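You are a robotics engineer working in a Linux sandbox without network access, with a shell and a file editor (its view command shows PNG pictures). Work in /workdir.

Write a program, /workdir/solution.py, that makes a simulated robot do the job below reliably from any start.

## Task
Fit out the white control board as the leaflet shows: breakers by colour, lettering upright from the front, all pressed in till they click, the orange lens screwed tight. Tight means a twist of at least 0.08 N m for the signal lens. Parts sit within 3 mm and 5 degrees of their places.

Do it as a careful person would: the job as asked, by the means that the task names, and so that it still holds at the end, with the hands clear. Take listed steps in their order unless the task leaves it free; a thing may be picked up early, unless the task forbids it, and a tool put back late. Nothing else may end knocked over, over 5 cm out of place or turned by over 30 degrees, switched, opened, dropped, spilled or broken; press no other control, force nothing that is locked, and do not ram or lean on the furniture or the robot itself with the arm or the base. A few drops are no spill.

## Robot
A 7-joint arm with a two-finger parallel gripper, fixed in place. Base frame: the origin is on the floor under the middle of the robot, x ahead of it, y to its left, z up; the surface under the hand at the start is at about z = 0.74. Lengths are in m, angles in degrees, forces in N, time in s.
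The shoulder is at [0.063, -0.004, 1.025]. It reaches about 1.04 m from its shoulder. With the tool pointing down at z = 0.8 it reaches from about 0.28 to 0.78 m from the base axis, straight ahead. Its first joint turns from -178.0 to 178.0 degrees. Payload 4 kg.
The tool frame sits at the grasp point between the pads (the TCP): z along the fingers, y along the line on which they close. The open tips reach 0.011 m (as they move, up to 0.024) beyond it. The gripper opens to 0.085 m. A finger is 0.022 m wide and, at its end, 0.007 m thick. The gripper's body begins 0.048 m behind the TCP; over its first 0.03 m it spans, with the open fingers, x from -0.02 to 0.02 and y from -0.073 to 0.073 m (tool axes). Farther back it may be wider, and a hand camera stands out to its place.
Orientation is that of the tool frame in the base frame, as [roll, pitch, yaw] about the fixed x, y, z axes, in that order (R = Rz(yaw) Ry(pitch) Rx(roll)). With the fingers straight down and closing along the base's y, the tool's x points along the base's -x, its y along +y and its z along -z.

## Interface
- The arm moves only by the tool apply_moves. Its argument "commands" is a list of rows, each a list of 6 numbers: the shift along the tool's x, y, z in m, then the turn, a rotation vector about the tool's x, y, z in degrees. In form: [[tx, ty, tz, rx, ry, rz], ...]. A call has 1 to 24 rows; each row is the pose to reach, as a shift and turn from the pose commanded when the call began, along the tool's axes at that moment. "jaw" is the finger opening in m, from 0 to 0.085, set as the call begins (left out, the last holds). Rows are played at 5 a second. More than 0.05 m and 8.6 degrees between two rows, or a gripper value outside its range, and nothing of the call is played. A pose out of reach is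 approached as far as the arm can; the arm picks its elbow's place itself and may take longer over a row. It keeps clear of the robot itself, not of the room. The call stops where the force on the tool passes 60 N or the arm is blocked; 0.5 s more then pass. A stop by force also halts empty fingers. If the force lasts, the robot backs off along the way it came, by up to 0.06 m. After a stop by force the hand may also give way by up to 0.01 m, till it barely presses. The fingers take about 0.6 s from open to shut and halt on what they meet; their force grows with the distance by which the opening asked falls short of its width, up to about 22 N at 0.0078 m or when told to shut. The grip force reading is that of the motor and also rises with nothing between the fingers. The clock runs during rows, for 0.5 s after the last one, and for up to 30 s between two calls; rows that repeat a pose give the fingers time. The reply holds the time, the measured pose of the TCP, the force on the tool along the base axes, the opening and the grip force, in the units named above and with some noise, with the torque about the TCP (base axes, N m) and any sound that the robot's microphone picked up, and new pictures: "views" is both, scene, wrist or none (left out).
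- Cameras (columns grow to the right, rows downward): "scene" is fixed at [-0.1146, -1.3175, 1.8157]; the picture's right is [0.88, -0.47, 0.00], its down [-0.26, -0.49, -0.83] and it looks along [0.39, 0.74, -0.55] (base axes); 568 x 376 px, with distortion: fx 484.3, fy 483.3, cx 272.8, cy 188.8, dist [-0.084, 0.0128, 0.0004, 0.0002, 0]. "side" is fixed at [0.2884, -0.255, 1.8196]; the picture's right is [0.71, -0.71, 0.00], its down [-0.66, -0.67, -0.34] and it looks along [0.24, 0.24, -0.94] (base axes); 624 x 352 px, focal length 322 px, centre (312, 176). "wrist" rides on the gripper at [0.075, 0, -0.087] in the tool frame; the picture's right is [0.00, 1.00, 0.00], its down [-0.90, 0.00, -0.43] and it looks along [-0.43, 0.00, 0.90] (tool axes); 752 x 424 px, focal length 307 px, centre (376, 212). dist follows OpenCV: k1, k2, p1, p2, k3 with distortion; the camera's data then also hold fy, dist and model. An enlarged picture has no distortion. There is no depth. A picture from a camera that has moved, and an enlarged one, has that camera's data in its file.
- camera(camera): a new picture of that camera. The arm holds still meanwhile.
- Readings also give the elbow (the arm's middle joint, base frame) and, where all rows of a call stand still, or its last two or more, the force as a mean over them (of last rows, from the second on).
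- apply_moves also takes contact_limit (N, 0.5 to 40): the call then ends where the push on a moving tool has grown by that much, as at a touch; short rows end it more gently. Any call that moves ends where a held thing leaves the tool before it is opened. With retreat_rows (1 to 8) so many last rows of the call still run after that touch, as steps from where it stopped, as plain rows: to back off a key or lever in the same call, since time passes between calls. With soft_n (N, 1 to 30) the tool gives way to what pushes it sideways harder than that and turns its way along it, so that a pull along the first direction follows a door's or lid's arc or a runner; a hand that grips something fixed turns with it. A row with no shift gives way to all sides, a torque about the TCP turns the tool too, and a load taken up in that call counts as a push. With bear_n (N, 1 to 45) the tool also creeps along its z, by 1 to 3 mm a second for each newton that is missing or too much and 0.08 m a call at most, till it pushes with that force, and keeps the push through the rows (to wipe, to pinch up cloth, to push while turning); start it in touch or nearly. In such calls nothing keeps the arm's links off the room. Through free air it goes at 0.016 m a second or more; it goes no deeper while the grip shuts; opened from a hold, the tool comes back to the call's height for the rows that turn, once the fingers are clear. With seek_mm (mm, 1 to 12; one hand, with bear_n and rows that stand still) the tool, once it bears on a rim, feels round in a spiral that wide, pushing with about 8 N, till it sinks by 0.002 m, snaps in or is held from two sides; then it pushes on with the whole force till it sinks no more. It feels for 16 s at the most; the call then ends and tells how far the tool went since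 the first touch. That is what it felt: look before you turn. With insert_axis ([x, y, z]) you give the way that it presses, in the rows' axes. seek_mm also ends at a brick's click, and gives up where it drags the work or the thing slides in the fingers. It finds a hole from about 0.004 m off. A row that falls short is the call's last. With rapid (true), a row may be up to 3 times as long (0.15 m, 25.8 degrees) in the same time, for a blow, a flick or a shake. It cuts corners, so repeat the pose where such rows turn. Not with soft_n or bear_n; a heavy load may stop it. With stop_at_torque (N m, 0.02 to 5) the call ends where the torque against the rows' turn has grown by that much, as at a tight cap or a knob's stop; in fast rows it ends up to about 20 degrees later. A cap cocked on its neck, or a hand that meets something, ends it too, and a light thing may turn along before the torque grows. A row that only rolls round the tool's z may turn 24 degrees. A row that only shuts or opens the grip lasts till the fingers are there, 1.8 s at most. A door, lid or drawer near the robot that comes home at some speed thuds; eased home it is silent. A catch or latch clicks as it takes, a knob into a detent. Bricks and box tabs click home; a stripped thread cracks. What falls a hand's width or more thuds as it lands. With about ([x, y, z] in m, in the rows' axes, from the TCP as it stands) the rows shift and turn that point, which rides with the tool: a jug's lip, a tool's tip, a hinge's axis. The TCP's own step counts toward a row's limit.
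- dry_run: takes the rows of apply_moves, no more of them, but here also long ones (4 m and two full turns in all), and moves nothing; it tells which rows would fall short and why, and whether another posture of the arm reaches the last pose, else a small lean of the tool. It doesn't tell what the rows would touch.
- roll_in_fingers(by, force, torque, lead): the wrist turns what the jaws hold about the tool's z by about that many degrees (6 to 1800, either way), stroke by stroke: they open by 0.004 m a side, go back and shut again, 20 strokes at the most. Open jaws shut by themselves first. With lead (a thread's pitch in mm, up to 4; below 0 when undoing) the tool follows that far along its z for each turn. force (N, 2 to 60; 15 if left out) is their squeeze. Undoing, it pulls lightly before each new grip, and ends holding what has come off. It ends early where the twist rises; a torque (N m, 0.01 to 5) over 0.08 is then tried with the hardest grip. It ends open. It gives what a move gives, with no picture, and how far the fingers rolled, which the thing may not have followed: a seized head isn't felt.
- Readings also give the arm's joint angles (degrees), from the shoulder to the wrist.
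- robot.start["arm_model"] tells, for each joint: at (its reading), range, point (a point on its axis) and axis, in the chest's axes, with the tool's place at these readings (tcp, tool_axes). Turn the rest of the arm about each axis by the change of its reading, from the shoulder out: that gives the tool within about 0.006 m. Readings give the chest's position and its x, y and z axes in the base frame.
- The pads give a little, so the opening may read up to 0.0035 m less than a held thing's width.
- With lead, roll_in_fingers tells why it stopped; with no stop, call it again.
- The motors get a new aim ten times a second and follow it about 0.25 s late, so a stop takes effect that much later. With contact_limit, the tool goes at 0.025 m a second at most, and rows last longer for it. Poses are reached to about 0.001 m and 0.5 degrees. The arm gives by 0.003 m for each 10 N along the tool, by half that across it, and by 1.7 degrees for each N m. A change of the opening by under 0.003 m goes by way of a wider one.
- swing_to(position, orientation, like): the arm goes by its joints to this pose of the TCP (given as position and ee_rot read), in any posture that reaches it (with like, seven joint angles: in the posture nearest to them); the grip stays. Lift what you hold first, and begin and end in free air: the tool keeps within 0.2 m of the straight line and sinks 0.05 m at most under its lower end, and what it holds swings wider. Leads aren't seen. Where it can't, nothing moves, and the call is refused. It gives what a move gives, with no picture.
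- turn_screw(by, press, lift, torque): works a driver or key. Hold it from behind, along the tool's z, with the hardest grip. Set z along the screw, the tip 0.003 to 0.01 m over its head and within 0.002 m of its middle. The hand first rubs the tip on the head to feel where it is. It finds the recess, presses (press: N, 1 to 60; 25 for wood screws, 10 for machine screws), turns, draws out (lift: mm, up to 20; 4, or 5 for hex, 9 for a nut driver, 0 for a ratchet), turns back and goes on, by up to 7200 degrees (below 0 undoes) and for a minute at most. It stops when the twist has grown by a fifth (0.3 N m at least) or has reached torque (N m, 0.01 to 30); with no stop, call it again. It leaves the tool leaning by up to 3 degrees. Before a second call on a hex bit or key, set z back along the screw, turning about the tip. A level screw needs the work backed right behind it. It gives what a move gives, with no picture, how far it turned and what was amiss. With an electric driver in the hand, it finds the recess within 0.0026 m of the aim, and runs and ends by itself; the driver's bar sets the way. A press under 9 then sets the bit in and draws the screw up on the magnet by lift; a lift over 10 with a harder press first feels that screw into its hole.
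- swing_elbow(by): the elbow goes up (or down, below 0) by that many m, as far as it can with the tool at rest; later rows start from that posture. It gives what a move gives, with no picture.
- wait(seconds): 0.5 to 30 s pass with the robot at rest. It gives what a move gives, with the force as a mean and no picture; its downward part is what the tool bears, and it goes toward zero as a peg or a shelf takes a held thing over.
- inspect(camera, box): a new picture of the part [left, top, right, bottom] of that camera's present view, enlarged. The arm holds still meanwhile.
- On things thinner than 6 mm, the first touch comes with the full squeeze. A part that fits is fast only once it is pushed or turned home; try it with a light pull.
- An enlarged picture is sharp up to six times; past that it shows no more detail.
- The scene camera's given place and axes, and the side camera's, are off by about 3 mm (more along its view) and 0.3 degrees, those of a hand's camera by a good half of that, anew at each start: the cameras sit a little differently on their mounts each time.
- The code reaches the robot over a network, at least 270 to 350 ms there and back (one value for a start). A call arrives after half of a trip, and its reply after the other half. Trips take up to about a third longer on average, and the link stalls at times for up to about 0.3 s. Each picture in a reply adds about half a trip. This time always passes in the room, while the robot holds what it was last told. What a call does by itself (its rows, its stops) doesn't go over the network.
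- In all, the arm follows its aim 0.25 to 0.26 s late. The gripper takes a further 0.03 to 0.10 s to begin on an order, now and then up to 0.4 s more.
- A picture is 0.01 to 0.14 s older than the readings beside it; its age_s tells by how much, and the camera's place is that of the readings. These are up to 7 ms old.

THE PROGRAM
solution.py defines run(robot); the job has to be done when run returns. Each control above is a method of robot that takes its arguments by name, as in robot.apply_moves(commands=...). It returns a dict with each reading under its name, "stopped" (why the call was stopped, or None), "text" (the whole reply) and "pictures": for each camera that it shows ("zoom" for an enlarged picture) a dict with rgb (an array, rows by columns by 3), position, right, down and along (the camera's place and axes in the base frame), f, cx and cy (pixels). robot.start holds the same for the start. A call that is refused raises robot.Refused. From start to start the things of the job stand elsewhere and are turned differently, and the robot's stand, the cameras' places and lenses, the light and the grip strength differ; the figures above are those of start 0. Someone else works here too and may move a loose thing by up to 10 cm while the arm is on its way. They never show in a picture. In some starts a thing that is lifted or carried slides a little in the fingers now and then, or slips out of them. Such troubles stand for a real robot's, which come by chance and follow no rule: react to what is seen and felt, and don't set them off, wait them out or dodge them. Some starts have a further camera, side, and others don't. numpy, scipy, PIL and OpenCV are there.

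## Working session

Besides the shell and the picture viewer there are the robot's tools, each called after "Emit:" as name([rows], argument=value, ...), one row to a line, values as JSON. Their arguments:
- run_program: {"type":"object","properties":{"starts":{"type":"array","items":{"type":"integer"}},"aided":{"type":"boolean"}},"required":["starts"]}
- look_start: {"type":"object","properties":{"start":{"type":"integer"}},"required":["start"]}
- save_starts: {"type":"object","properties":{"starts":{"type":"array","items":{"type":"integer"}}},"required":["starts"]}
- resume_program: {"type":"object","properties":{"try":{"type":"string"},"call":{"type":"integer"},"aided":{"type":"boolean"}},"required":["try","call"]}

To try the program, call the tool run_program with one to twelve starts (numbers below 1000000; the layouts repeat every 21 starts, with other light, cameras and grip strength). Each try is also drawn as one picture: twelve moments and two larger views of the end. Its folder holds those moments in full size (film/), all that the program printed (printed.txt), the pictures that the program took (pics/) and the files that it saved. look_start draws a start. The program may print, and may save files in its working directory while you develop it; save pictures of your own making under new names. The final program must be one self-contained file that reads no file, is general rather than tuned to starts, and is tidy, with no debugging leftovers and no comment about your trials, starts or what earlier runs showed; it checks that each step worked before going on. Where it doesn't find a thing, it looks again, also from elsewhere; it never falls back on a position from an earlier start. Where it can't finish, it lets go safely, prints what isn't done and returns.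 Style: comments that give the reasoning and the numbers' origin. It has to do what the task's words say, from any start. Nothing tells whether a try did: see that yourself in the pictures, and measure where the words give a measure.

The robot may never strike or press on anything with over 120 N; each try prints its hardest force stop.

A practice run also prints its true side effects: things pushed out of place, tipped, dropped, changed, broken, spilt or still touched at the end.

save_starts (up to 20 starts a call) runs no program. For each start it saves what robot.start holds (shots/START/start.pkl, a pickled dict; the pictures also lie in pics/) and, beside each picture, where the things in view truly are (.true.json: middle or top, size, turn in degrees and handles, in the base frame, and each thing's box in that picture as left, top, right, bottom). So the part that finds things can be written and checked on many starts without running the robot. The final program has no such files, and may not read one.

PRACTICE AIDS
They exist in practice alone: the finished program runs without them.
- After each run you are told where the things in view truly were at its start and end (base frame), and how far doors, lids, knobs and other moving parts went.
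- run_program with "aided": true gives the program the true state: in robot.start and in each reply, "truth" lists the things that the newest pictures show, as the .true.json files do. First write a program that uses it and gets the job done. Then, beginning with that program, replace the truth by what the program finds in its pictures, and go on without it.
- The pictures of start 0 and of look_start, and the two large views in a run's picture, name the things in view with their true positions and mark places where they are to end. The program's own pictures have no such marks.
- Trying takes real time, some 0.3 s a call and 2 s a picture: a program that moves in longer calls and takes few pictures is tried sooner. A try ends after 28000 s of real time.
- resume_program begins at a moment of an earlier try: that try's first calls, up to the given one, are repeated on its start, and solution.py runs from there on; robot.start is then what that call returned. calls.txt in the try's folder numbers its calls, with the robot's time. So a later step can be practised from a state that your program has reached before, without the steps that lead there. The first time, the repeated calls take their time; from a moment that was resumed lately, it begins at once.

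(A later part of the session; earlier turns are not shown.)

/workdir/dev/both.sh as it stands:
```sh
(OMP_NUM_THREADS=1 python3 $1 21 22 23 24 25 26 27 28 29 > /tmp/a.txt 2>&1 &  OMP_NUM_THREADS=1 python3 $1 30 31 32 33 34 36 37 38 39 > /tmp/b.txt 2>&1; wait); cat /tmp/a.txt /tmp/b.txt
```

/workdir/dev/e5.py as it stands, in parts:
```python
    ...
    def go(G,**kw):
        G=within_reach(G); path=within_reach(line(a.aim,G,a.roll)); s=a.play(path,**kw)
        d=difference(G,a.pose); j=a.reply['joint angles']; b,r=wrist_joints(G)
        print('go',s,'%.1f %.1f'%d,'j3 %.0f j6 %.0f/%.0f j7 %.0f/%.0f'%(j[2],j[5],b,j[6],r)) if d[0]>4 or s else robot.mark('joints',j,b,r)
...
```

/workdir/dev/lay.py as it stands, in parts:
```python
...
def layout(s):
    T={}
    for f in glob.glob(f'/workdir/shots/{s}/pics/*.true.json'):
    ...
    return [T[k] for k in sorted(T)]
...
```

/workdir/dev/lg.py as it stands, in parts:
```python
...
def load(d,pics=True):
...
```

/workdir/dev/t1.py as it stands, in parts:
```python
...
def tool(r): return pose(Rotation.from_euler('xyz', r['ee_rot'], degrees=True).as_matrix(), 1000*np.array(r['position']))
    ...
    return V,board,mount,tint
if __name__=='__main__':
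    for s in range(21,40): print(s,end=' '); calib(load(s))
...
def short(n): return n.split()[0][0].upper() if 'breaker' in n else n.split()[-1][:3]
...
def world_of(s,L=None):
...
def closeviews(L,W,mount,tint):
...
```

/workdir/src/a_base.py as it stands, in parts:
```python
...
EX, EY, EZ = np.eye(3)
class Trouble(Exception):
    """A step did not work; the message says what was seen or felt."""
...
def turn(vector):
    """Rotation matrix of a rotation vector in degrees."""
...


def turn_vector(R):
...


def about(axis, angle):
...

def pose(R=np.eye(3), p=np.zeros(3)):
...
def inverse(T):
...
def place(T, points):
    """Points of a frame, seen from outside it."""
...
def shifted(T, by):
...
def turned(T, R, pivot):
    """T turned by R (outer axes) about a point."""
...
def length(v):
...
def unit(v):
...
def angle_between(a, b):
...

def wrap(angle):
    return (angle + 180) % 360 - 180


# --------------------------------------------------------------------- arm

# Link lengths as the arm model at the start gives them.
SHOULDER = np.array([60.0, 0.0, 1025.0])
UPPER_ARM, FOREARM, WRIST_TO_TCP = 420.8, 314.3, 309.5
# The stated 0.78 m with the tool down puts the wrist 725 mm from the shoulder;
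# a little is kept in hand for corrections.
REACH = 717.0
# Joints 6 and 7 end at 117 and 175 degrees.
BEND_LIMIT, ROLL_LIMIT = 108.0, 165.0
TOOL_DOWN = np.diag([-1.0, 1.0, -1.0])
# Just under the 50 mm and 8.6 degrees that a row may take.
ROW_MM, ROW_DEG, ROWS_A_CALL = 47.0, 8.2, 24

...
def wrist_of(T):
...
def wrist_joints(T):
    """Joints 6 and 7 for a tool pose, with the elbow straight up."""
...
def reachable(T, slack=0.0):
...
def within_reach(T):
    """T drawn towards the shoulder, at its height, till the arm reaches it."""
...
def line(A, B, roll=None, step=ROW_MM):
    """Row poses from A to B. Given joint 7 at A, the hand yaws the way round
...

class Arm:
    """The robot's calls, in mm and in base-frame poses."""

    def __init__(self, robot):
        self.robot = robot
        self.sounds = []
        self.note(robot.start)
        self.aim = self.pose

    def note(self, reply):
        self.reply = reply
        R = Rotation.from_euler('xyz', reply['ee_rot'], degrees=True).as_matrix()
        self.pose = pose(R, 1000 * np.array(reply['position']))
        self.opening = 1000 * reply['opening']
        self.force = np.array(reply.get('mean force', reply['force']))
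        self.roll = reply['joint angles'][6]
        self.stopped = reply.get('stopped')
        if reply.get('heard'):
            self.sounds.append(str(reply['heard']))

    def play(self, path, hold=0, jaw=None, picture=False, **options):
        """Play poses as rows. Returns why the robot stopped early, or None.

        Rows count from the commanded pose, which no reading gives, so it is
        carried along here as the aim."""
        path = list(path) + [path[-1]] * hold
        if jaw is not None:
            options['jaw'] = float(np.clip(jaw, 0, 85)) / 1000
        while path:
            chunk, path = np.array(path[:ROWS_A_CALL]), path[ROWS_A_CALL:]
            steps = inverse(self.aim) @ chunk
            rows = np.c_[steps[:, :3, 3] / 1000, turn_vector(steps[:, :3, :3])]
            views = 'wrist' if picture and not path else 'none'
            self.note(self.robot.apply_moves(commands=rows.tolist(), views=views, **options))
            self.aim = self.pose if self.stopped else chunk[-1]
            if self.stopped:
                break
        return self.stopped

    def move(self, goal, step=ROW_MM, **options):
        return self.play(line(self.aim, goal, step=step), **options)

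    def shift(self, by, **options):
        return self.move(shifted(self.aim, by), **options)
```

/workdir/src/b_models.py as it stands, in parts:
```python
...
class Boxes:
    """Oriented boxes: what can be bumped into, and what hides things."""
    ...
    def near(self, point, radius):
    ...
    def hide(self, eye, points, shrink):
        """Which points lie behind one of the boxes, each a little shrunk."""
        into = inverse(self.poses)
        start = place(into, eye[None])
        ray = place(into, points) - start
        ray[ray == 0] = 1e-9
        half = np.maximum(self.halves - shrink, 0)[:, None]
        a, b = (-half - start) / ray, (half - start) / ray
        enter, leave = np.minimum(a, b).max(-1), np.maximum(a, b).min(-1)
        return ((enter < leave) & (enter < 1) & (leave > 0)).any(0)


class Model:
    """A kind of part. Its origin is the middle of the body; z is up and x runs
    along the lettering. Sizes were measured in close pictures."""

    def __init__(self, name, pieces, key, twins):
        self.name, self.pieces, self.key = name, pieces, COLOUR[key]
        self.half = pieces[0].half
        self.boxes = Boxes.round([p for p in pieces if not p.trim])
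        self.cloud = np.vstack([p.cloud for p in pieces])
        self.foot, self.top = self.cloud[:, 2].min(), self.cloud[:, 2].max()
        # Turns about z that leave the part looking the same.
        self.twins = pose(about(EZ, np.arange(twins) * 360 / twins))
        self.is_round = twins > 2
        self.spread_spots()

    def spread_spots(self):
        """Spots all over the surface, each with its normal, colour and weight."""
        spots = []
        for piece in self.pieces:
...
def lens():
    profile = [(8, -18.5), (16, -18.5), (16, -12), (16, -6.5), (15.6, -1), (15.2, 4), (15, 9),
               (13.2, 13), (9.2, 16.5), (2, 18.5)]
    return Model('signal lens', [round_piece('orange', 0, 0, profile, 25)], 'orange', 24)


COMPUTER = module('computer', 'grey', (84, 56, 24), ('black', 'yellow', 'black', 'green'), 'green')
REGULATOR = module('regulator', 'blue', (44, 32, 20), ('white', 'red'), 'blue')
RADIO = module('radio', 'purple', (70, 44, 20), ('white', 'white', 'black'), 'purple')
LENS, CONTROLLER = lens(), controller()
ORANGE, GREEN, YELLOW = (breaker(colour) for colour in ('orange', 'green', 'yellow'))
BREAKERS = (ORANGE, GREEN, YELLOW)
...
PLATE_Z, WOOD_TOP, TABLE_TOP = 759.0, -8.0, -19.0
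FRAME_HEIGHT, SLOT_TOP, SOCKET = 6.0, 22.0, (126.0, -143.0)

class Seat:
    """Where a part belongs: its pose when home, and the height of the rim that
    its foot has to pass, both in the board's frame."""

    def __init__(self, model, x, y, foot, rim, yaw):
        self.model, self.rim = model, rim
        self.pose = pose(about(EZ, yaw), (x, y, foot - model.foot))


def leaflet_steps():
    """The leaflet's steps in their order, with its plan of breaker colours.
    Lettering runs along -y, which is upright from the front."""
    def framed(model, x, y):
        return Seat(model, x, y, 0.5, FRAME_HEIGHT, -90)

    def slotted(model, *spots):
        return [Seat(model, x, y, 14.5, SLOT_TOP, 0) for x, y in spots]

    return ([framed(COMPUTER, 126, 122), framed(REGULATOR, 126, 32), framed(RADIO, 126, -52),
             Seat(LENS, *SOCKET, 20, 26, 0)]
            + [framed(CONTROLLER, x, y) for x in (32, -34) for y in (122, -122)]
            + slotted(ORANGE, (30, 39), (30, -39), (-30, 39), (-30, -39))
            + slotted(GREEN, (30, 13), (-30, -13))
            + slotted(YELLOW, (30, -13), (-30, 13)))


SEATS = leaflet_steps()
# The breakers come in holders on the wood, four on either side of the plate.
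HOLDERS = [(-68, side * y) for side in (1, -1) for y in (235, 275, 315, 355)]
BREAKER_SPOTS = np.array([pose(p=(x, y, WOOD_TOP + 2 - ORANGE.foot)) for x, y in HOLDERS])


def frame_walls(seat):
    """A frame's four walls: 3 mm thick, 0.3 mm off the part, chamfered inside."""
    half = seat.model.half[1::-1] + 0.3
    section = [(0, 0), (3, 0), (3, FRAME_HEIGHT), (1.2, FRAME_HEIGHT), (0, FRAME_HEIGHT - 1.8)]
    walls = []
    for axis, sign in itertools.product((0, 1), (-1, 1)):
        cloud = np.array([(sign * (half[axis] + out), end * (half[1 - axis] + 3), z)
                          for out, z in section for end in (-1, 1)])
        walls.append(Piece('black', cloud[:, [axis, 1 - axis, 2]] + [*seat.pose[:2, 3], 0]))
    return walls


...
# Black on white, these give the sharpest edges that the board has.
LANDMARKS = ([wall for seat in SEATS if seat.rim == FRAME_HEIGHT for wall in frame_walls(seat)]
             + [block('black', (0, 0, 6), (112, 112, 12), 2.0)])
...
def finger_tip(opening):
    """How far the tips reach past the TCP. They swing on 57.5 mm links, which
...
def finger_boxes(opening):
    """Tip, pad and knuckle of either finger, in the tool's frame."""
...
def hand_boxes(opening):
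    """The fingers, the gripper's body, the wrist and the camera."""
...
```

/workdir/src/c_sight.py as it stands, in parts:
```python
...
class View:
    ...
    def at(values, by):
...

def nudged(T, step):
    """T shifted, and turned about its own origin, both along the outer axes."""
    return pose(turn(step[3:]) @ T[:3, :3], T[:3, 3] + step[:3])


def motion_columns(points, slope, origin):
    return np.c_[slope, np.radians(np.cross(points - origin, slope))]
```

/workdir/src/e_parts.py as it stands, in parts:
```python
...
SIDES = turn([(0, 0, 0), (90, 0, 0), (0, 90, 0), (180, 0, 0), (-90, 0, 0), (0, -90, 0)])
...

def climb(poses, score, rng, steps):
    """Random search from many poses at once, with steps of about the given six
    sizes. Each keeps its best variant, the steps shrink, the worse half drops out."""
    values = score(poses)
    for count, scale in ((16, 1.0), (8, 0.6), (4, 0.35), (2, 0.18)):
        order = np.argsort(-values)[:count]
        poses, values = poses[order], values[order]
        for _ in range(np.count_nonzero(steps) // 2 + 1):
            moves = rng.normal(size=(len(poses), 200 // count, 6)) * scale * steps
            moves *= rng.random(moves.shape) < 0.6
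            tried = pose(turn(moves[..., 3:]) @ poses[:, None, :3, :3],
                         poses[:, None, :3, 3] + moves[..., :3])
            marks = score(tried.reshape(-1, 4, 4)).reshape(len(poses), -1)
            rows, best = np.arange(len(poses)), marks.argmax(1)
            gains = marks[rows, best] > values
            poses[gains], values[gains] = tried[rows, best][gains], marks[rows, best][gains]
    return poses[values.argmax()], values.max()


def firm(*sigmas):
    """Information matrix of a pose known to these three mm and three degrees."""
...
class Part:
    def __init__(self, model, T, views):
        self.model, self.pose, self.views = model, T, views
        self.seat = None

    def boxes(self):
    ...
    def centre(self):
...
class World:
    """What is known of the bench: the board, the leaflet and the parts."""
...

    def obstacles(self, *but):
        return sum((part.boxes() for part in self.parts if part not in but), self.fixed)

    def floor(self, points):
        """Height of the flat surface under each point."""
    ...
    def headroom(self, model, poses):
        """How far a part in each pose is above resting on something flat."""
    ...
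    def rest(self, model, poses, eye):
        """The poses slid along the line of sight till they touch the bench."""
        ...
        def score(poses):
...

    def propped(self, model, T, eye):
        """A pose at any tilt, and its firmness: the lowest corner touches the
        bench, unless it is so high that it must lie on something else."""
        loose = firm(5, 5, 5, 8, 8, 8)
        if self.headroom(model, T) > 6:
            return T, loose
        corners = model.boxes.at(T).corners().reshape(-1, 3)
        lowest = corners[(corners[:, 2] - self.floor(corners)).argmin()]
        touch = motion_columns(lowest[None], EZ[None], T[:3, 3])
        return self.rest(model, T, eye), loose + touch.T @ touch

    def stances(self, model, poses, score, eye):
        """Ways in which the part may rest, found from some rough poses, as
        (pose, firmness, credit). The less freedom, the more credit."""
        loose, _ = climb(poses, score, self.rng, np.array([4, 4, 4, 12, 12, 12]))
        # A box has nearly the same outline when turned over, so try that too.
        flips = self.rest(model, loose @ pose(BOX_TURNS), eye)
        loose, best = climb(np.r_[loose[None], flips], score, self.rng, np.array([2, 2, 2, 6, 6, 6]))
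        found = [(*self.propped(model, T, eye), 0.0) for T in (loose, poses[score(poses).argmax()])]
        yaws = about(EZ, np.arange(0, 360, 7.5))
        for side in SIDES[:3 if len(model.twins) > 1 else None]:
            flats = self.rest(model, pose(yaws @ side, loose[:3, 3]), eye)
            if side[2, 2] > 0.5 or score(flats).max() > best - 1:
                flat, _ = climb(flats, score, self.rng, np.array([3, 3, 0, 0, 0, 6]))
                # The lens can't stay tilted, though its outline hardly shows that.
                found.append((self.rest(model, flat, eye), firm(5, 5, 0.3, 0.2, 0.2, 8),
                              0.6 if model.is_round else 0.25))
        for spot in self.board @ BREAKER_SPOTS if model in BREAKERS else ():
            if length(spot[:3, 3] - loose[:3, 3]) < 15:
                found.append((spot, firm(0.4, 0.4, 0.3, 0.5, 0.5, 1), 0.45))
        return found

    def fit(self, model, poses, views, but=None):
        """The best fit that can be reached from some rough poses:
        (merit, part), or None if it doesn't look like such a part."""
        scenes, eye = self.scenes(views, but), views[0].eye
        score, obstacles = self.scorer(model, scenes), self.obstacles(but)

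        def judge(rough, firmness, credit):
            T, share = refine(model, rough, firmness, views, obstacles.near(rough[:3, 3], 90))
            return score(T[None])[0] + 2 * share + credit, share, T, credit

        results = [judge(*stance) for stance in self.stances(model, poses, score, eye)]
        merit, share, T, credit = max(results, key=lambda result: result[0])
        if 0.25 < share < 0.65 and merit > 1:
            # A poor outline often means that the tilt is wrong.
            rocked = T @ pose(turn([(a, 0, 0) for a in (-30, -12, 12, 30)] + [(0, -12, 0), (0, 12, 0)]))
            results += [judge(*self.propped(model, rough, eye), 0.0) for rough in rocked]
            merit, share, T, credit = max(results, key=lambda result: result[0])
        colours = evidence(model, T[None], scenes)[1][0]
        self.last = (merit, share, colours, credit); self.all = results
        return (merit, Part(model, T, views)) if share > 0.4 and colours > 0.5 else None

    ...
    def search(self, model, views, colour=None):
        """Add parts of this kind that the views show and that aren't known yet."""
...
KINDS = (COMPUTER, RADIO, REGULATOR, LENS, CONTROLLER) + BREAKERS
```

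View /workdir/m.png

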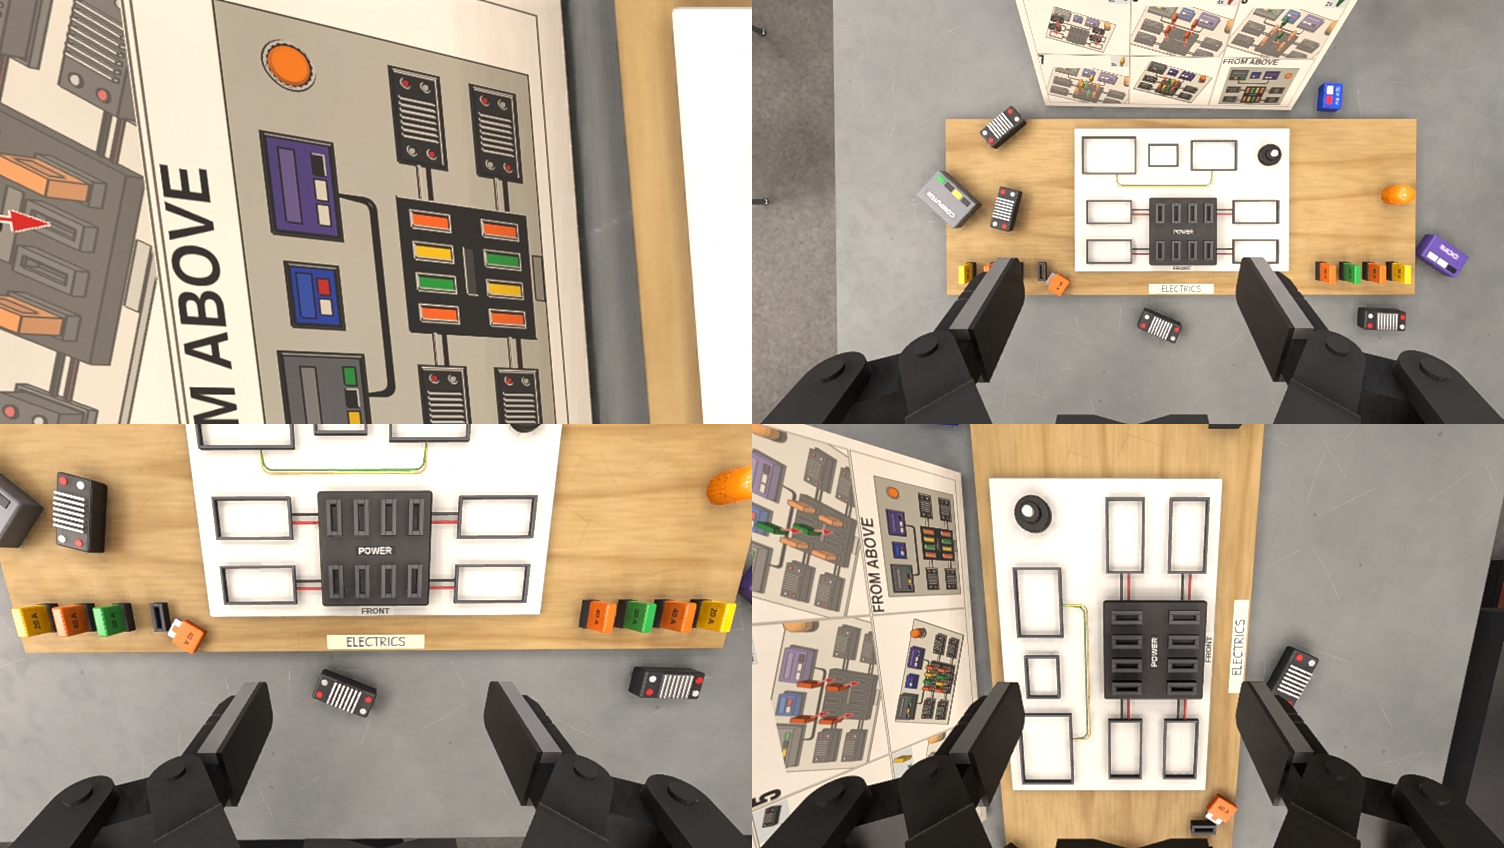

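```bash
cd /workdir && python3 - <<'E'
p='src/a_base.py'; s=open(p).read()
s=s[:s.index("class Arm:")]+'''class Arm:
    """The robot's calls, in mm and in base-frame poses.

    Rows count from the commanded pose, which no reading gives, so it is carried
    along here as the aim."""

    def __init__(self, robot):
        self.robot = robot
        self.sounds = []
        self.note(robot.start)
        self.aim = self.pose

    def note(self, reply):
        self.reply = reply
        R = Rotation.from_euler('xyz', reply['ee_rot'], degrees=True).as_matrix()
        self.pose = pose(R, 1000 * np.array(reply['position']))
        self.opening = 1000 * reply['opening']
        self.force = np.array(reply.get('mean force', reply['force']))
        self.roll = reply['joint angles'][6]
        self.stopped = reply.get('stopped') or next((key for key in reply if 'out of reach' in key), None)
        if reply.get('heard'):
            self.sounds.append(str(reply['heard']))

    def heard(self, sound):
        return any(sound in entry for entry in self.sounds)

    def play(self, path, hold=0, jaw=None, picture=False, **options):
        """Play poses as rows. Returns why the robot stopped early, or None."""
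        path = list(path) + [path[-1]] * hold
        if jaw is not None:
            options['jaw'] = float(np.clip(jaw, 0, 85)) / 1000
        while path:
            chunk, path = np.array(path[:ROWS_A_CALL]), path[ROWS_A_CALL:]
            steps = inverse(self.aim) @ chunk
            rows = np.c_[steps[:, :3, 3] / 1000, turn_vector(steps[:, :3, :3])]
            views = 'wrist' if picture and not path else 'none'
            self.note(self.robot.apply_moves(commands=rows.tolist(), views=views, **options))
            if self.stopped:
                on_line = "on the row's line" in self.stopped
                self.aim = nearest_on(np.r_[self.aim[None], chunk], self.pose) if on_line else self.pose
                break
            self.aim = chunk[-1]
        return self.stopped

    def move(self, goal, step=ROW_MM, **options):
        return self.play(line(self.aim, goal, step=step), **options)

    def shift(self, by, **options):
        return self.move(shifted(self.aim, by), **options)

    def set_jaw(self, opening):
        return self.play([self.aim], jaw=opening)

    def take_bearing(self):
        """At rest in free air the tool is within 0.6 mm and 0.3 degrees of the
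        commanded pose; whatever is beyond that is an error of the aim."""
        shift = self.pose[:3, 3] - self.aim[:3, 3]
        twist = turn_vector(self.pose[:3, :3] @ self.aim[:3, :3].T)
        self.aim = nudged(self.aim, np.r_[shift - 0.7 * np.clip(shift, -0.6, 0.6),
                                          twist - 0.7 * np.clip(twist, -0.3, 0.3)])

    def swing_to(self, goal):
        """Go by the joints, into the elbow-up posture that the plans assume."""
        bend, roll = wrist_joints(goal)
        heading = np.degrees(np.arctan2(*wrist_of(goal)[1::-1]))
        self.note(self.robot.swing_to(
            position=(goal[:3, 3] / 1000).tolist(),
            orientation=Rotation.from_matrix(goal[:3, :3]).as_euler('xyz', degrees=True).tolist(),
            like=[float(heading), 20, 0, 70, 0, float(bend), float(roll)]))
        self.aim = self.pose

    def raise_elbow(self):
        """The elbow drifts sideways as the hand turns, and takes joint 7 along."""
        if abs(wrap(self.roll - wrist_joints(self.pose)[1])) > 15:
            self.note(self.robot.swing_elbow(by=0.3))
            self.aim = self.pose
'''
s=s.replace('''def wrap(angle):
    return (angle + 180) % 360 - 180
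''','''def wrap(angle):
    return (angle + 180) % 360 - 180


def nudged(T, step):
    """T shifted, and turned about its own origin, both along the outer axes."""
    return pose(turn(step[3:]) @ T[:3, :3], T[:3, 3] + step[:3])


def nearest_on(path, T):
    """The pose on a path of rows that lies nearest to T."""
    starts, legs = path[:-1, :3, 3], np.diff(path[:, :3, 3], axis=0)
    t = np.clip(np.sum((T[:3, 3] - starts) * legs, 1) / (length(legs) ** 2 + 1e-9), 0, 1)
    points = starts + legs * t[:, None]
    row = length(points - T[:3, 3]).argmin()
    return pose(path[row + 1, :3, :3], points[row])
''')
open(p,'w').write(s)

p='src/c_sight.py'; s=open(p).read()
a=s.index("def nudged("); b=s.index("def motion_columns")
s=s[:a]+s[b:]; open(p,'w').write(s)

p='src/b_models.py'; s=open(p).read()
s=s.replace('''        return ((enter < leave) & (enter < 1) & (leave > 0)).any(0)
''','''        return ((enter < leave) & (enter < 1) & (leave > 0)).any(0)

    def clearance(self, movers, poses, cap=12.0):
        """For each pose of the moving boxes, the least gap to these, up to cap.
        The gap between two boxes is taken along their best separating axis."""
        moved = poses[:, None] @ movers.poses
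        extent = (np.abs(moved[..., :3, :3]) @ movers.halves[..., None])[..., 0]
        own_extent = (np.abs(self.poses[:, :3, :3]) @ self.halves[..., None])[..., 0]
        apart = np.abs(moved[:, :, None, :3, 3] - self.poses[:, :3, 3]) - extent[:, :, None] - own_extent
        which, mover, own = np.nonzero(apart.max(-1) < cap)
        relative = inverse(self.poses)[own] @ moved[which, mover]
        theirs = np.swapaxes(relative[:, :3, :3], 1, 2)
        ours = np.broadcast_to(np.eye(3), theirs.shape)
        across = np.cross(ours[:, :, None], theirs[:, None]).reshape(-1, 9, 3)
        axes = np.concatenate([ours, theirs, np.where(length(across)[..., None] > 0.05, unit(across), EZ)], 1)
        gaps = (np.abs(axes @ relative[:, :3, 3:]) - np.abs(axes) @ self.halves[own][..., None]
                - np.abs(axes @ relative[:, :3, :3]) @ movers.halves[mover][..., None])
        least = np.full(len(poses), cap)
        np.minimum.at(least, which, gaps[..., 0].max(1))
        return least
''')
s=s.replace("'orange', 24)","'orange', 12)")
a=s.index("class Seat:"); b=s.index("def frame_walls")
s=s[:a]+'''class Seat:
    """Where a part is to go: its pose there and the height of the rim that its
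    foot has to pass, both in the board's frame. The kinds are frame, slot and
    socket, and holder and bench for setting things aside."""

    def __init__(self, kind, model, x, y, foot, rim, R=np.eye(3)):
        self.kind, self.model, self.foot, self.rim = kind, model, foot, rim
        self.pose = pose(R, (x, y, foot - (model.cloud @ R[2]).min()))

    def __str__(self):
        return '%s for the %s at (%.0f, %.0f)' % (self.model.name, self.kind, *self.pose[:2, 3])


def leaflet_steps():
    """The leaflet's steps in their order, with its plan of breaker colours.
    Lettering runs along -y, which is upright from the front."""
    def framed(model, x, y):
        return Seat('frame', model, x, y, 0.5, FRAME_HEIGHT, about(EZ, -90))

    def slotted(model, *spots):
        return [Seat('slot', model, x, y, 14.5, SLOT_TOP) for x, y in spots]

    return ([framed(COMPUTER, 126, 122), framed(REGULATOR, 126, 32), framed(RADIO, 126, -52),
             Seat('socket', LENS, *SOCKET, 13, 26)]
            + [framed(CONTROLLER, x, y) for x in (32, -34) for y in (122, -122)]
            + slotted(ORANGE, (30, 39), (30, -39), (-30, 39), (-30, -39))
            + slotted(GREEN, (30, 13), (-30, -13))
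            + slotted(YELLOW, (30, -13), (-30, 13)))


def holder_seats(model):
    return [Seat('holder', model, x, y, WOOD_TOP + 2, WOOD_TOP + 10) for x, y in HOLDERS]


SEATS = leaflet_steps()
# The breakers come in holders on the wood, four on either side of the plate.
HOLDERS = [(-68, side * y) for side in (1, -1) for y in (235, 275, 315, 355)]
BREAKER_SPOTS = np.array([seat.pose for seat in holder_seats(ORANGE) + SEATS if seat.model in BREAKERS])


'''+s[b:]
s=s.replace("if seat.rim == FRAME_HEIGHT for wall","if seat.kind == 'frame' for wall")
open(p,'w').write(s)

p='src/e_parts.py'; s=open(p).read()
a=s.index("    def propped("); b=s.index("    def stances(")
s=s[:a]+'''    def tilted(self, model, T, eye):
        """Stances at the tilt of T: with the lowest corner on the bench and, if
        it seems too high for that, lying on something else."""
        loose = firm(5, 5, 5, 8, 8, 8)
        corners = model.boxes.at(T).corners().reshape(-1, 3)
        lowest = corners[(corners[:, 2] - self.floor(corners)).argmin()]
        touch = motion_columns(lowest[None], EZ[None], T[:3, 3])
        return ([(self.rest(model, T, eye), loose + touch.T @ touch, 0.0)]
                + [(T, loose, -0.15)] * bool(self.headroom(model, T) > 3))

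'''+s[b:]
s=s.replace("found = [(*self.propped(model, T, eye), 0.0) for T in (loose, poses[score(poses).argmax()])]","found = self.tilted(model, loose, eye) + self.tilted(model, poses[score(poses).argmax()], eye)")
s=s.replace("results += [judge(*self.propped(model, rough, eye), 0.0) for rough in rocked]","results += [judge(*self.tilted(model, rough, eye)[0]) for rough in rocked]")
s=s.replace("def climb(poses, score, rng, steps):","def climb(poses, score, rng, steps, axes=np.eye(3)):")
s=s.replace('''    sizes. Each keeps its best variant, the steps shrink, the worse half drops out."""''','''    sizes along the axes. Each keeps its best variant, the steps shrink, and the
    worse half drops out."""''')
s=s.replace('''            tried = pose(turn(moves[..., 3:]) @ poses[:, None, :3, :3],
                         poses[:, None, :3, 3] + moves[..., :3])''','''            tried = pose(turn(moves[..., 3:] @ axes.T) @ poses[:, None, :3, :3],
                         poses[:, None, :3, 3] + moves[..., :3] @ axes.T)''')
open(p,'w').write(s)
E
cat > src/f_plan.py <<'E'


# ---------------------------------------------------------------- planning

# Room beside the part for each finger: when picking, in tight spots, letting go.
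WIDE_GAP, NARROW_GAP, RELEASE_GAP = 7.0, 3.0, 3.5
# From this far back along the fingers, the camera looks straight at the part.
STAND_OFF = 90.0


class Grips:
    """Ways to hold a part: the tool's pose in the part's frame, the width
    between the pads, and a cost that grows as the hold gets less sure."""

    def __init__(self, poses, widths, costs):
        self.poses = np.reshape(poses, (-1, 4, 4))
        self.widths, self.costs = np.ravel(widths), np.ravel(costs)


def face_points(model, axis):
    """The flat of a side face in 2 mm cells; on the lens, a strip up its wall."""
    half, middle = ((6, 0, 12), (0, 0, -6)) if model.is_round else (model.half - 1, np.zeros(3))
    lines = [[0.0] if i == axis else np.arange(1 - half[i], half[i], 2) for i in range(3)]
    return np.array(list(itertools.product(*lines))) + middle


def all_grips(model):
    """Across every pair of faces that fits the jaws, from every side in steps of
    7.5 degrees, at every offset and depth that leaves enough on the pads."""
    poses, widths, costs = [], [], []
    step = 3 if model.half.max() < 20 else 7
    offsets, depths = np.meshgrid(step * np.arange(-4, 5), np.arange(7.0, 28, 2))
    offsets, depths = offsets.ravel(), depths.ravel()
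    for axis, sign in itertools.product((1,) if model.is_round else range(3), (1, -1)):
        width, y = 2 * model.half[axis], sign * np.eye(3)[axis]
        if width > 85 - 2 * WIDE_GAP or (sign < 0 and axis < 2 and len(model.twins) > 1):
            continue
        # Boxes are steered best by their long sides; breakers by their ends,
        # which also keeps the fingers away from their neighbours.
        awkward = 0.0 if axis == (0 if model in BREAKERS else 1) else 1.0
        face = face_points(model, axis)
        for z in about(y, np.arange(0, 360, 7.5)) @ (EX if axis == 2 else -EZ):
            x = np.cross(y, z)
            across, along = face @ x, face @ z
            tips = along.min() - 2 + depths
            on_pad = (np.abs(across - offsets[:, None]) < 11) & (along < tips[:, None])
            area = 4.0 * on_pad.sum(1)
            lever = length(on_pad @ face[:, :2] * 4 / np.maximum(area, 1)[:, None])
            good = area >= 48
            tcp = np.outer(offsets, x) + np.outer(tips - finger_tip(width), z)
            poses.append(pose(np.c_[x, y, z], tcp[good]))
            widths += [width] * good.sum()
            costs += list(250 / area[good] + lever[good] / 12 + np.abs(offsets[good]) / 20 + awkward)
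    return Grips(np.vstack(poses), widths, costs)


GRIPS = {model: all_grips(model) for model in KINDS}


def rolled(tools, widths, part, angle):
    """Tools turned so that one finger rises, about the lower edge of the part
    under the other. That brings the wrist nearer when the jaws point at the robot."""
    y = unit(tools[:, :3, 1] * [1, 1, 0])
    edge = part - np.sign(angle) * y * widths[:, None] / 2
    return turned(tools, about(np.cross(y, EZ), angle), edge)


class Site:
    """A pose of a part, where it lies or where it is to go, with the tool's pose
    and a cost for every grip and twin. Collisions, being slow to work out, are
    added to the cost only for grips that are in the running."""

    def __init__(self, model, T, grips, obstacles, rim=None, may_roll=True, slack=0.0):
        self.grips, self.picking, self.slack = grips, rim is None, slack
        self.obstacles = obstacles.near(T[:3, 3], 330)
        self.tools = (T @ model.twins)[:, None] @ grips.poses
        self.costs = np.full(self.tools.shape[:2], np.inf)
        self.gaps = np.full(self.costs.shape, WIDE_GAP if self.picking else RELEASE_GAP)
        self.rolls = np.zeros(self.costs.shape)
        self.checked = np.zeros(len(grips.poses), bool)
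        foot = np.r_[T[:2, 3], place(T, model.cloud)[:, 2].min()]
        rise = self.tools[..., 2, :]
        tips = rise[..., 3] + finger_tip(grips.widths) * rise[..., 2] - 11 * np.abs(rise[..., 0])
        # Leaning by more than 62 degrees, the wrist would lie on the bench.
        twin, grip = np.nonzero((rise[..., 2] < -0.47) & (np.abs(rise[..., 1]) < 0.75)
                                & (tips > (foot[2] if self.picking else rim) + 1 - slack))
        for angle in (0, 3, -3, 5, -5, 7, -7, 9, -9, 12, -12)[:11 if self.picking else 9 if may_roll else 1]:
            tools = rolled(self.tools[twin, grip], grips.widths[grip], foot, angle)
            good = reachable(tools, 3 * slack) & reachable(shifted(tools, 20 * EZ), 3 * slack)
            done, tools = (twin[good], grip[good]), tools[good]
            bend, roll = wrist_joints(tools)
            lean = angle_between(tools[:, :3, 2], -EZ)
            self.tools[done], self.rolls[done] = tools, angle
            self.costs[done] = ((lean / (32 if self.picking else 25)) ** 2
                                + (2 + abs(angle) / 3) * (angle != 0) * (1 if self.picking else 2)
                                + np.abs(roll) / 400 + np.maximum(np.abs(roll) - 135, 0) / 30
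                                + np.maximum(bend - 95, 0) / 13
                                + np.maximum(length(wrist_of(tools)) - 705, 0) / 20)
            twin, grip = twin[~good], grip[~good]

    def crowding(self, tools, width, gap):
        """The cost of how near the hand comes to things, on its way in and out too."""
        hand = finger_boxes(width) + hand_boxes(width + 2 * gap)
        room = self.obstacles.clearance(hand, tools)
        way = [shifted(tools, up * EZ) for up in (15, 35, 60)]
        if self.picking:
            way += [tools @ pose(p=-back * EZ) for back in (20, 50, STAND_OFF)]
        for passing in way:
            free = room > 1 - self.slack
            room[free] = np.minimum(room[free], self.obstacles.clearance(hand, within_reach(passing[free])))
        return np.where(room > 1 - self.slack, 2.5 * np.maximum(1 - room / 6, 0) ** 2, np.inf)

    def check(self, indices):
        wanted = np.zeros_like(self.checked)
        wanted[indices] = True
        wanted &= ~self.checked
        self.checked |= wanted
        for width in np.unique(self.grips.widths[wanted]):
            these = np.nonzero(np.isfinite(self.costs) & wanted & (self.grips.widths == width))
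            cost = self.crowding(self.tools[these], width, WIDE_GAP if self.picking else RELEASE_GAP)
            if self.picking:
                tight = np.nonzero(cost > 1.5)[0]
                narrow = self.crowding(self.tools[these][tight], width, NARROW_GAP) + 1.5
                better = tight[narrow < cost[tight]]
                self.gaps[these[0][better], these[1][better]] = NARROW_GAP
                cost[tight] = np.minimum(cost[tight], narrow)
            self.costs[these] += cost


class Move:
    """The cheapest grip that serves both at the start and at the end."""

    def __init__(self, part, seat, start, end):
        self.part, self.seat = part, seat
        while True:
            totals = start.grips.costs + start.costs.min(0) + end.costs.min(0)
            order = np.argsort(totals)[:120]
            best, self.cost = order[0], totals[order[0]]
            if np.isinf(self.cost) or (start.checked[best] and end.checked[best]):
                break
            for site in (start, end):
                site.check(order[np.isfinite(totals[order])])
        twin = start.costs[:, best].argmin()
        self.tool, self.grip = start.tools[twin, best], start.grips.poses[best]
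        self.width = start.grips.widths[best]
        self.opening = self.width + 2 * start.gaps[twin, best]


class Planner:
    """Chooses the next move: straight to the seat where that is easy, else by way
    of a stop to change the grip, else a neighbour out of the way."""

    # A move that costs less is easy; a change of grip costs this much by itself.
    EASY, REGRIP = 9.0, 4.0

    def __init__(self, world):
        self.world = world

    def lying(self, part, *ignored):
        return Site(part.model, part.pose, GRIPS[part.model], self.world.obstacles(part, *ignored))

    def arriving(self, seat, *ignored, grips=None, slack=0.0):
        board = self.world.board
        return Site(seat.model, board @ seat.pose, grips or GRIPS[seat.model], self.world.obstacles(*ignored),
                    board[2, 3] + seat.rim, seat.kind in ('frame', 'bench'), slack)

    def touching(self, model, T, *but, gap=1.0):
        """The loose parts that a part in that pose would touch."""
        return [other for other in self.world.loose() if other not in but
                and other.boxes().clearance(model.boxes, T[None])[0] < gap]

    def carried(self, part):
        """The parts that lean or lie on this one."""
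        def slope(other):
            return np.abs(other.pose[2, :3]).max()

        return [other for other in self.touching(part.model, part.pose, part, gap=2.5)
                if (slope(other) < min(slope(part), 0.94) and part.model in BREAKERS)
                or other.centre[2] > part.centre[2] + 0.7 * (part.model.half.min() + other.model.half.min())
                and not other.model.is_round and slope(other) < 0.995]

    def stops(self, model, near, *but):
        """Free places to set a part down in, each with a cost of its own."""
        world = self.world
        obstacles = world.obstacles(*but)
        spots = np.array([(x, side * y, WOOD_TOP) for x in (10, 50, 90, 130)
                          for y in (240, 290, 340) for side in (1, -1)]
                         + [(x, y, TABLE_TOP) for x in (-190, -240) for y in range(-300, 301, 100)])
        points = place(world.board, spots)
        column = Boxes(pose(p=65 * EZ), (1, 1, 5))
        tall = Boxes(obstacles.poses, obstacles.halves + [0, 0, 0])
        room = np.array([self.elbow_room(point, *but) for point in points])
        costs = np.maximum(75 - room, 0) / 10 + length(points - near) / 400
        costs[(room < length(model.half[:2]) + 8) | (length(points[:, :2]) < 380)] = np.inf
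        found = []
        for index in np.argsort(costs)[:3]:
            for side in SIDES[:(2 if model.is_round else 4) if len(model.twins) > 1 else None]:
                # How narrow a base it would stand on, for its height.
                height = np.ptp(model.cloud @ side[2])
                on_blade = model in BREAKERS and side[2, 2] > 0.5
                wobble = 12.0 if on_blade else 1.5 * max(height / (2 * model.half.min()) - 1.3, 0)
                rolls = 6.0 * (model.is_round and side[2, 2] < 0.5)
                x, y, z = spots[index]
                found += [(Seat('bench', model, x, y, z, z, about(EZ, yaw) @ side), costs[index] + wobble + rolls)
                          for yaw in range(0, 360 // len(model.twins) if abs(side[2, 2]) > 0.5 else 360, 30)]
        for seat in holder_seats(model) if model in BREAKERS else ():
            if not self.touching(model, world.board @ seat.pose, *but, gap=4):
                found.append((seat, length((world.board @ seat.pose)[:3, 3] - near) / 400))
        return sorted((entry for entry in found if np.isfinite(entry[1])), key=lambda entry: entry[1])

    def elbow_room(self, point, *but):
        """How far a point on the bench is from the nearest part, seen from above."""
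        corners = [part.boxes().corners().reshape(-1, 3) for part in self.world.parts if part not in but]
        return length((np.vstack(corners + [[point + 999]]) - point)[:, :2]).min()

    def by_a_stop(self, part, start, end, limit=np.inf):
        """The first leg of the cheapest way by a stop, at the cost of both legs."""
        best, model = None, part.model
        for stop, cost in self.stops(model, part.centre, part):
            # Each leg costs 1 at the very least.
            if cost + self.REGRIP + 2 > limit:
                break
            first = Move(part, stop, start, self.arriving(stop, part))
            if cost + self.REGRIP + first.cost + 1 > limit or np.isinf(first.cost):
                continue
            again = self.lying(Part(model, self.world.board @ stop.pose, []), part)
            first.cost += cost + self.REGRIP + Move(part, stop, again, end).cost
            if first.cost < limit:
                best, limit = first, first.cost
        return best

    def way(self, part, seat, *ignored):
        """The best first move that gets this part on its way to the seat, or None."""
        start, end = self.lying(part, *ignored), self.arriving(seat, part, *ignored)
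        direct = Move(part, seat, start, end)
        # A part that was set down for a new grip is not set down for a better one.
        if direct.cost < self.EASY or (np.isfinite(direct.cost) and part.stops):
            return direct
        if np.isinf(Move(part, seat, start, start).cost):
            return None
        return self.by_a_stop(part, start, end, direct.cost) or (direct if np.isfinite(direct.cost) else None)

    def aside(self, part, *keep_from):
        """The cheapest move that takes a part to a free place, or None."""
        start, best = self.lying(part), None
        for stop, cost in self.stops(part.model, part.centre):
            if best and cost > best.cost:
                break
            move = Move(part, stop, start, self.arriving(stop, part))
            move.cost += cost
            if move.cost < (best.cost if best else np.inf):
                best = move
        return best

    def next_move(self, seat):
        parts = [part for part in self.world.loose() if part.model is seat.model]
        home = self.world.board @ seat.pose
        blockers = self.touching(seat.model, home, *parts[:1] * (len(parts) == 1))
        if not blockers:
            end = self.arriving(seat, *parts)
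            direct = [Move(part, seat, self.lying(part), end) for part in parts if not self.carried(part)]
            direct.sort(key=lambda move: move.cost + length(move.part.centre - home[:3, 3]) / 400)
            for move in direct:
                way = self.way(move.part, seat)
                if way:
                    return way
            blockers = [other for part in parts for other in self.carried(part)]
            blockers += [other for part in parts for other in self.touching(part.model, part.pose, part, gap=45)]
            blockers += self.touching(seat.model, home, *parts, gap=45)
        for other in blockers:
            move = self.way(other, seat) if other.model is seat.model else self.aside(other)
            if move:
                return move
        for part in parts:
            move = self.way(part, seat)
            if move:
                return move
        raise Trouble('no grip reaches it')
E
python3 - <<'E'
p='/workdir/src/e_parts.py'; s=open(p).read()
s=s.replace("        self.seat = None\n","        self.seat, self.stops = None, 0\n")
s=s.replace('''    def obstacles(self, *but):''','''    def loose(self):
        return [part for part in self.parts if not part.seat]

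    def obstacles(self, *but):''')
open(p,'w').write(s)
E
cd dev; cat > t14.py <<'E'
from t1 import *
import os,pickle
def cached(s):
    f=f'/tmp/w{s}.pkl'
    if not os.path.exists(f):
        W,V,mount,tint,L=world_of(s); TR=layout(s%21)
        for m in KINDS: W.search(m,V)
        for t,v in closeviews(L,W,mount,tint):
            p=min(W.parts,key=lambda p:length(p.centre-np.array(t['centre'])*1e3)); r=W.fit(p.model,p.pose[None],[v]+p.views[:2],p)
            if r: p.pose=r[1].pose
        pickle.dump((W.board,W.leaflet.poses,W.leaflet.halves,[(KINDS.index(p.model),p.pose) for p in W.parts]),open(f,'wb'))
    b,lp,lh,P=pickle.load(open(f,'rb')); W=World(b,Boxes(lp,lh)); W.parts=[Part(KINDS[k],T,[]) for k,T in P]
    return W
if __name__=='__main__':
  for s in map(int,sys.argv[1:]):
    W=cached(s); P=Planner(W); t0=time.time(); print(s,s%21,end=': ')
    for seat in SEATS:
        for k in range(4):
            t=time.time()
            try: m=P.next_move(seat)
            except Trouble as e: print('FAIL',seat,end=' | '); break
            site=P.arriving(m.seat,m.part,grips=Grips(m.grip,m.width,0)); site.check([0]); tw=site.costs[:,0].argmin()
            if m.cost>5 or m.seat is not seat: print('%s%s c%.1f w%.0f/%.0f lean %.0f>%.0f%s (%.1fs)'%(short(m.part.model.name),'' if m.seat is seat else '->'+m.seat.kind,m.cost,m.width,m.opening,angle_between(m.tool[:3,2],-EZ),angle_between(site.tools[tw,0][:3,2],-EZ),' roll%d'%site.rolls[tw,0] if site.rolls[tw,0] else '',time.time()-t),end=' | ')
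            m.part.pose=W.board@m.seat.pose; m.part.stops+=1
            if m.seat is seat: m.part.seat=seat; break
    print('total %.1f'%(time.time()-t0))
E
time python3 -c "from t1 import *; print([len(g.poses) for g in GRIPS.values()])"; bash both.sh t14.py
```

```text
[11976, 17724, 16984, 4207, 11631, 16724, 16724, 16724]
21 0: total 12.6
22 1: com c10.6 w56/70 lean 0>7 roll7 (11.7s) | con c8.4 w70/84 lean 38>38 (0.3s) | O c12.7 w30/44 lean 38>53 (5.9s) | total 27.6
23 2: reg c14.5 w44/58 lean 28>45 (7.9s) | total 21.1
24 3: G->bench c5.0 w30/44 lean 37>0 (4.6s) | G c14.2 w30/44 lean 45>45 (0.1s) | total 16.8
25 4: O c13.5 w30/36 lean 53>37 (4.9s) | total 16.5
26 5: O c15.1 w30/44 lean 30>60 (4.8s) | FAIL yellow breaker for the slot at (-30, 13) | total 27.5
27 6: reg->bench c13.5 w44/58 lean 23>45 (8.9s) | rad c5.7 w44/58 lean 22>30 (0.3s) | con c10.0 w34/48 lean 45>45 (6.2s) | O->bench c20.8 w26/40 lean 0>0 (6.5s) | O c11.6 w30/44 lean 60>30 (0.1s) | G->bench c4.9 w30/44 lean 26>8 (4.7s) | G c14.8 w30/44 lean 45>45 (0.1s) | total 35.1
28 7: reg c8.3 w32/46 lean 30>45 (0.5s) | rad c12.3 w44/58 lean 25>30 (8.4s) | con c8.0 w34/48 lean 37>38 (0.4s) | O c5.7 w30/44 lean 18>30 (3.0s) | O c12.7 w30/44 lean 38>52 (5.7s) | total 30.8
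29 8: len c5.8 w32/46 lean 30>30 (0.8s) | con c8.8 w70/84 lean 31>38 (0.3s) | Y->holder c18.5 w30/44 lean 53>37 (12.1s) | FAIL yellow breaker for the slot at (-30, 13) | total 34.3
30 9: rad->bench c12.0 w70/84 lean 30>30 (9.8s) | con c9.2 w34/48 lean 30>30 (4.6s) | O c12.8 w30/44 lean 38>52 (5.4s) | total 29.8
31 10: con c9.5 w34/48 lean 40>45 (4.1s) | total 15.3
32 11: con c7.3 w70/84 lean 30>30 (0.5s) | total 12.1
33 12: O c14.5 w30/44 lean 60>53 (5.7s) | total 17.0
34 13: com c7.6 w56/70 lean 12>0 (0.3s) | FAIL yellow breaker for the slot at (-30, 13) | total 24.3
36 15: reg c13.2 w32/46 lean 45>45 (6.0s) | rad c7.1 w44/58 lean 30>37 (0.4s) | con c5.6 w70/84 lean 22>23 (0.4s) | G->holder c3.1 w10/24 lean 11>0 (4.0s) | O c5.1 w30/44 lean 33>22 (0.4s) | total 21.3
37 16: com c10.5 w56/70 lean 14>7 (6.6s) | FAIL yellow breaker for the slot at (-30, 13) | total 34.8
38 17: total 13.1
39 18: reg->bench c10.4 w44/58 lean 22>23 (10.2s) | O c13.2 w30/44 lean 53>37 (6.2s) | total 29.4
real	0m1.477s
user	0m1.614s
sys	0m0.256s
```

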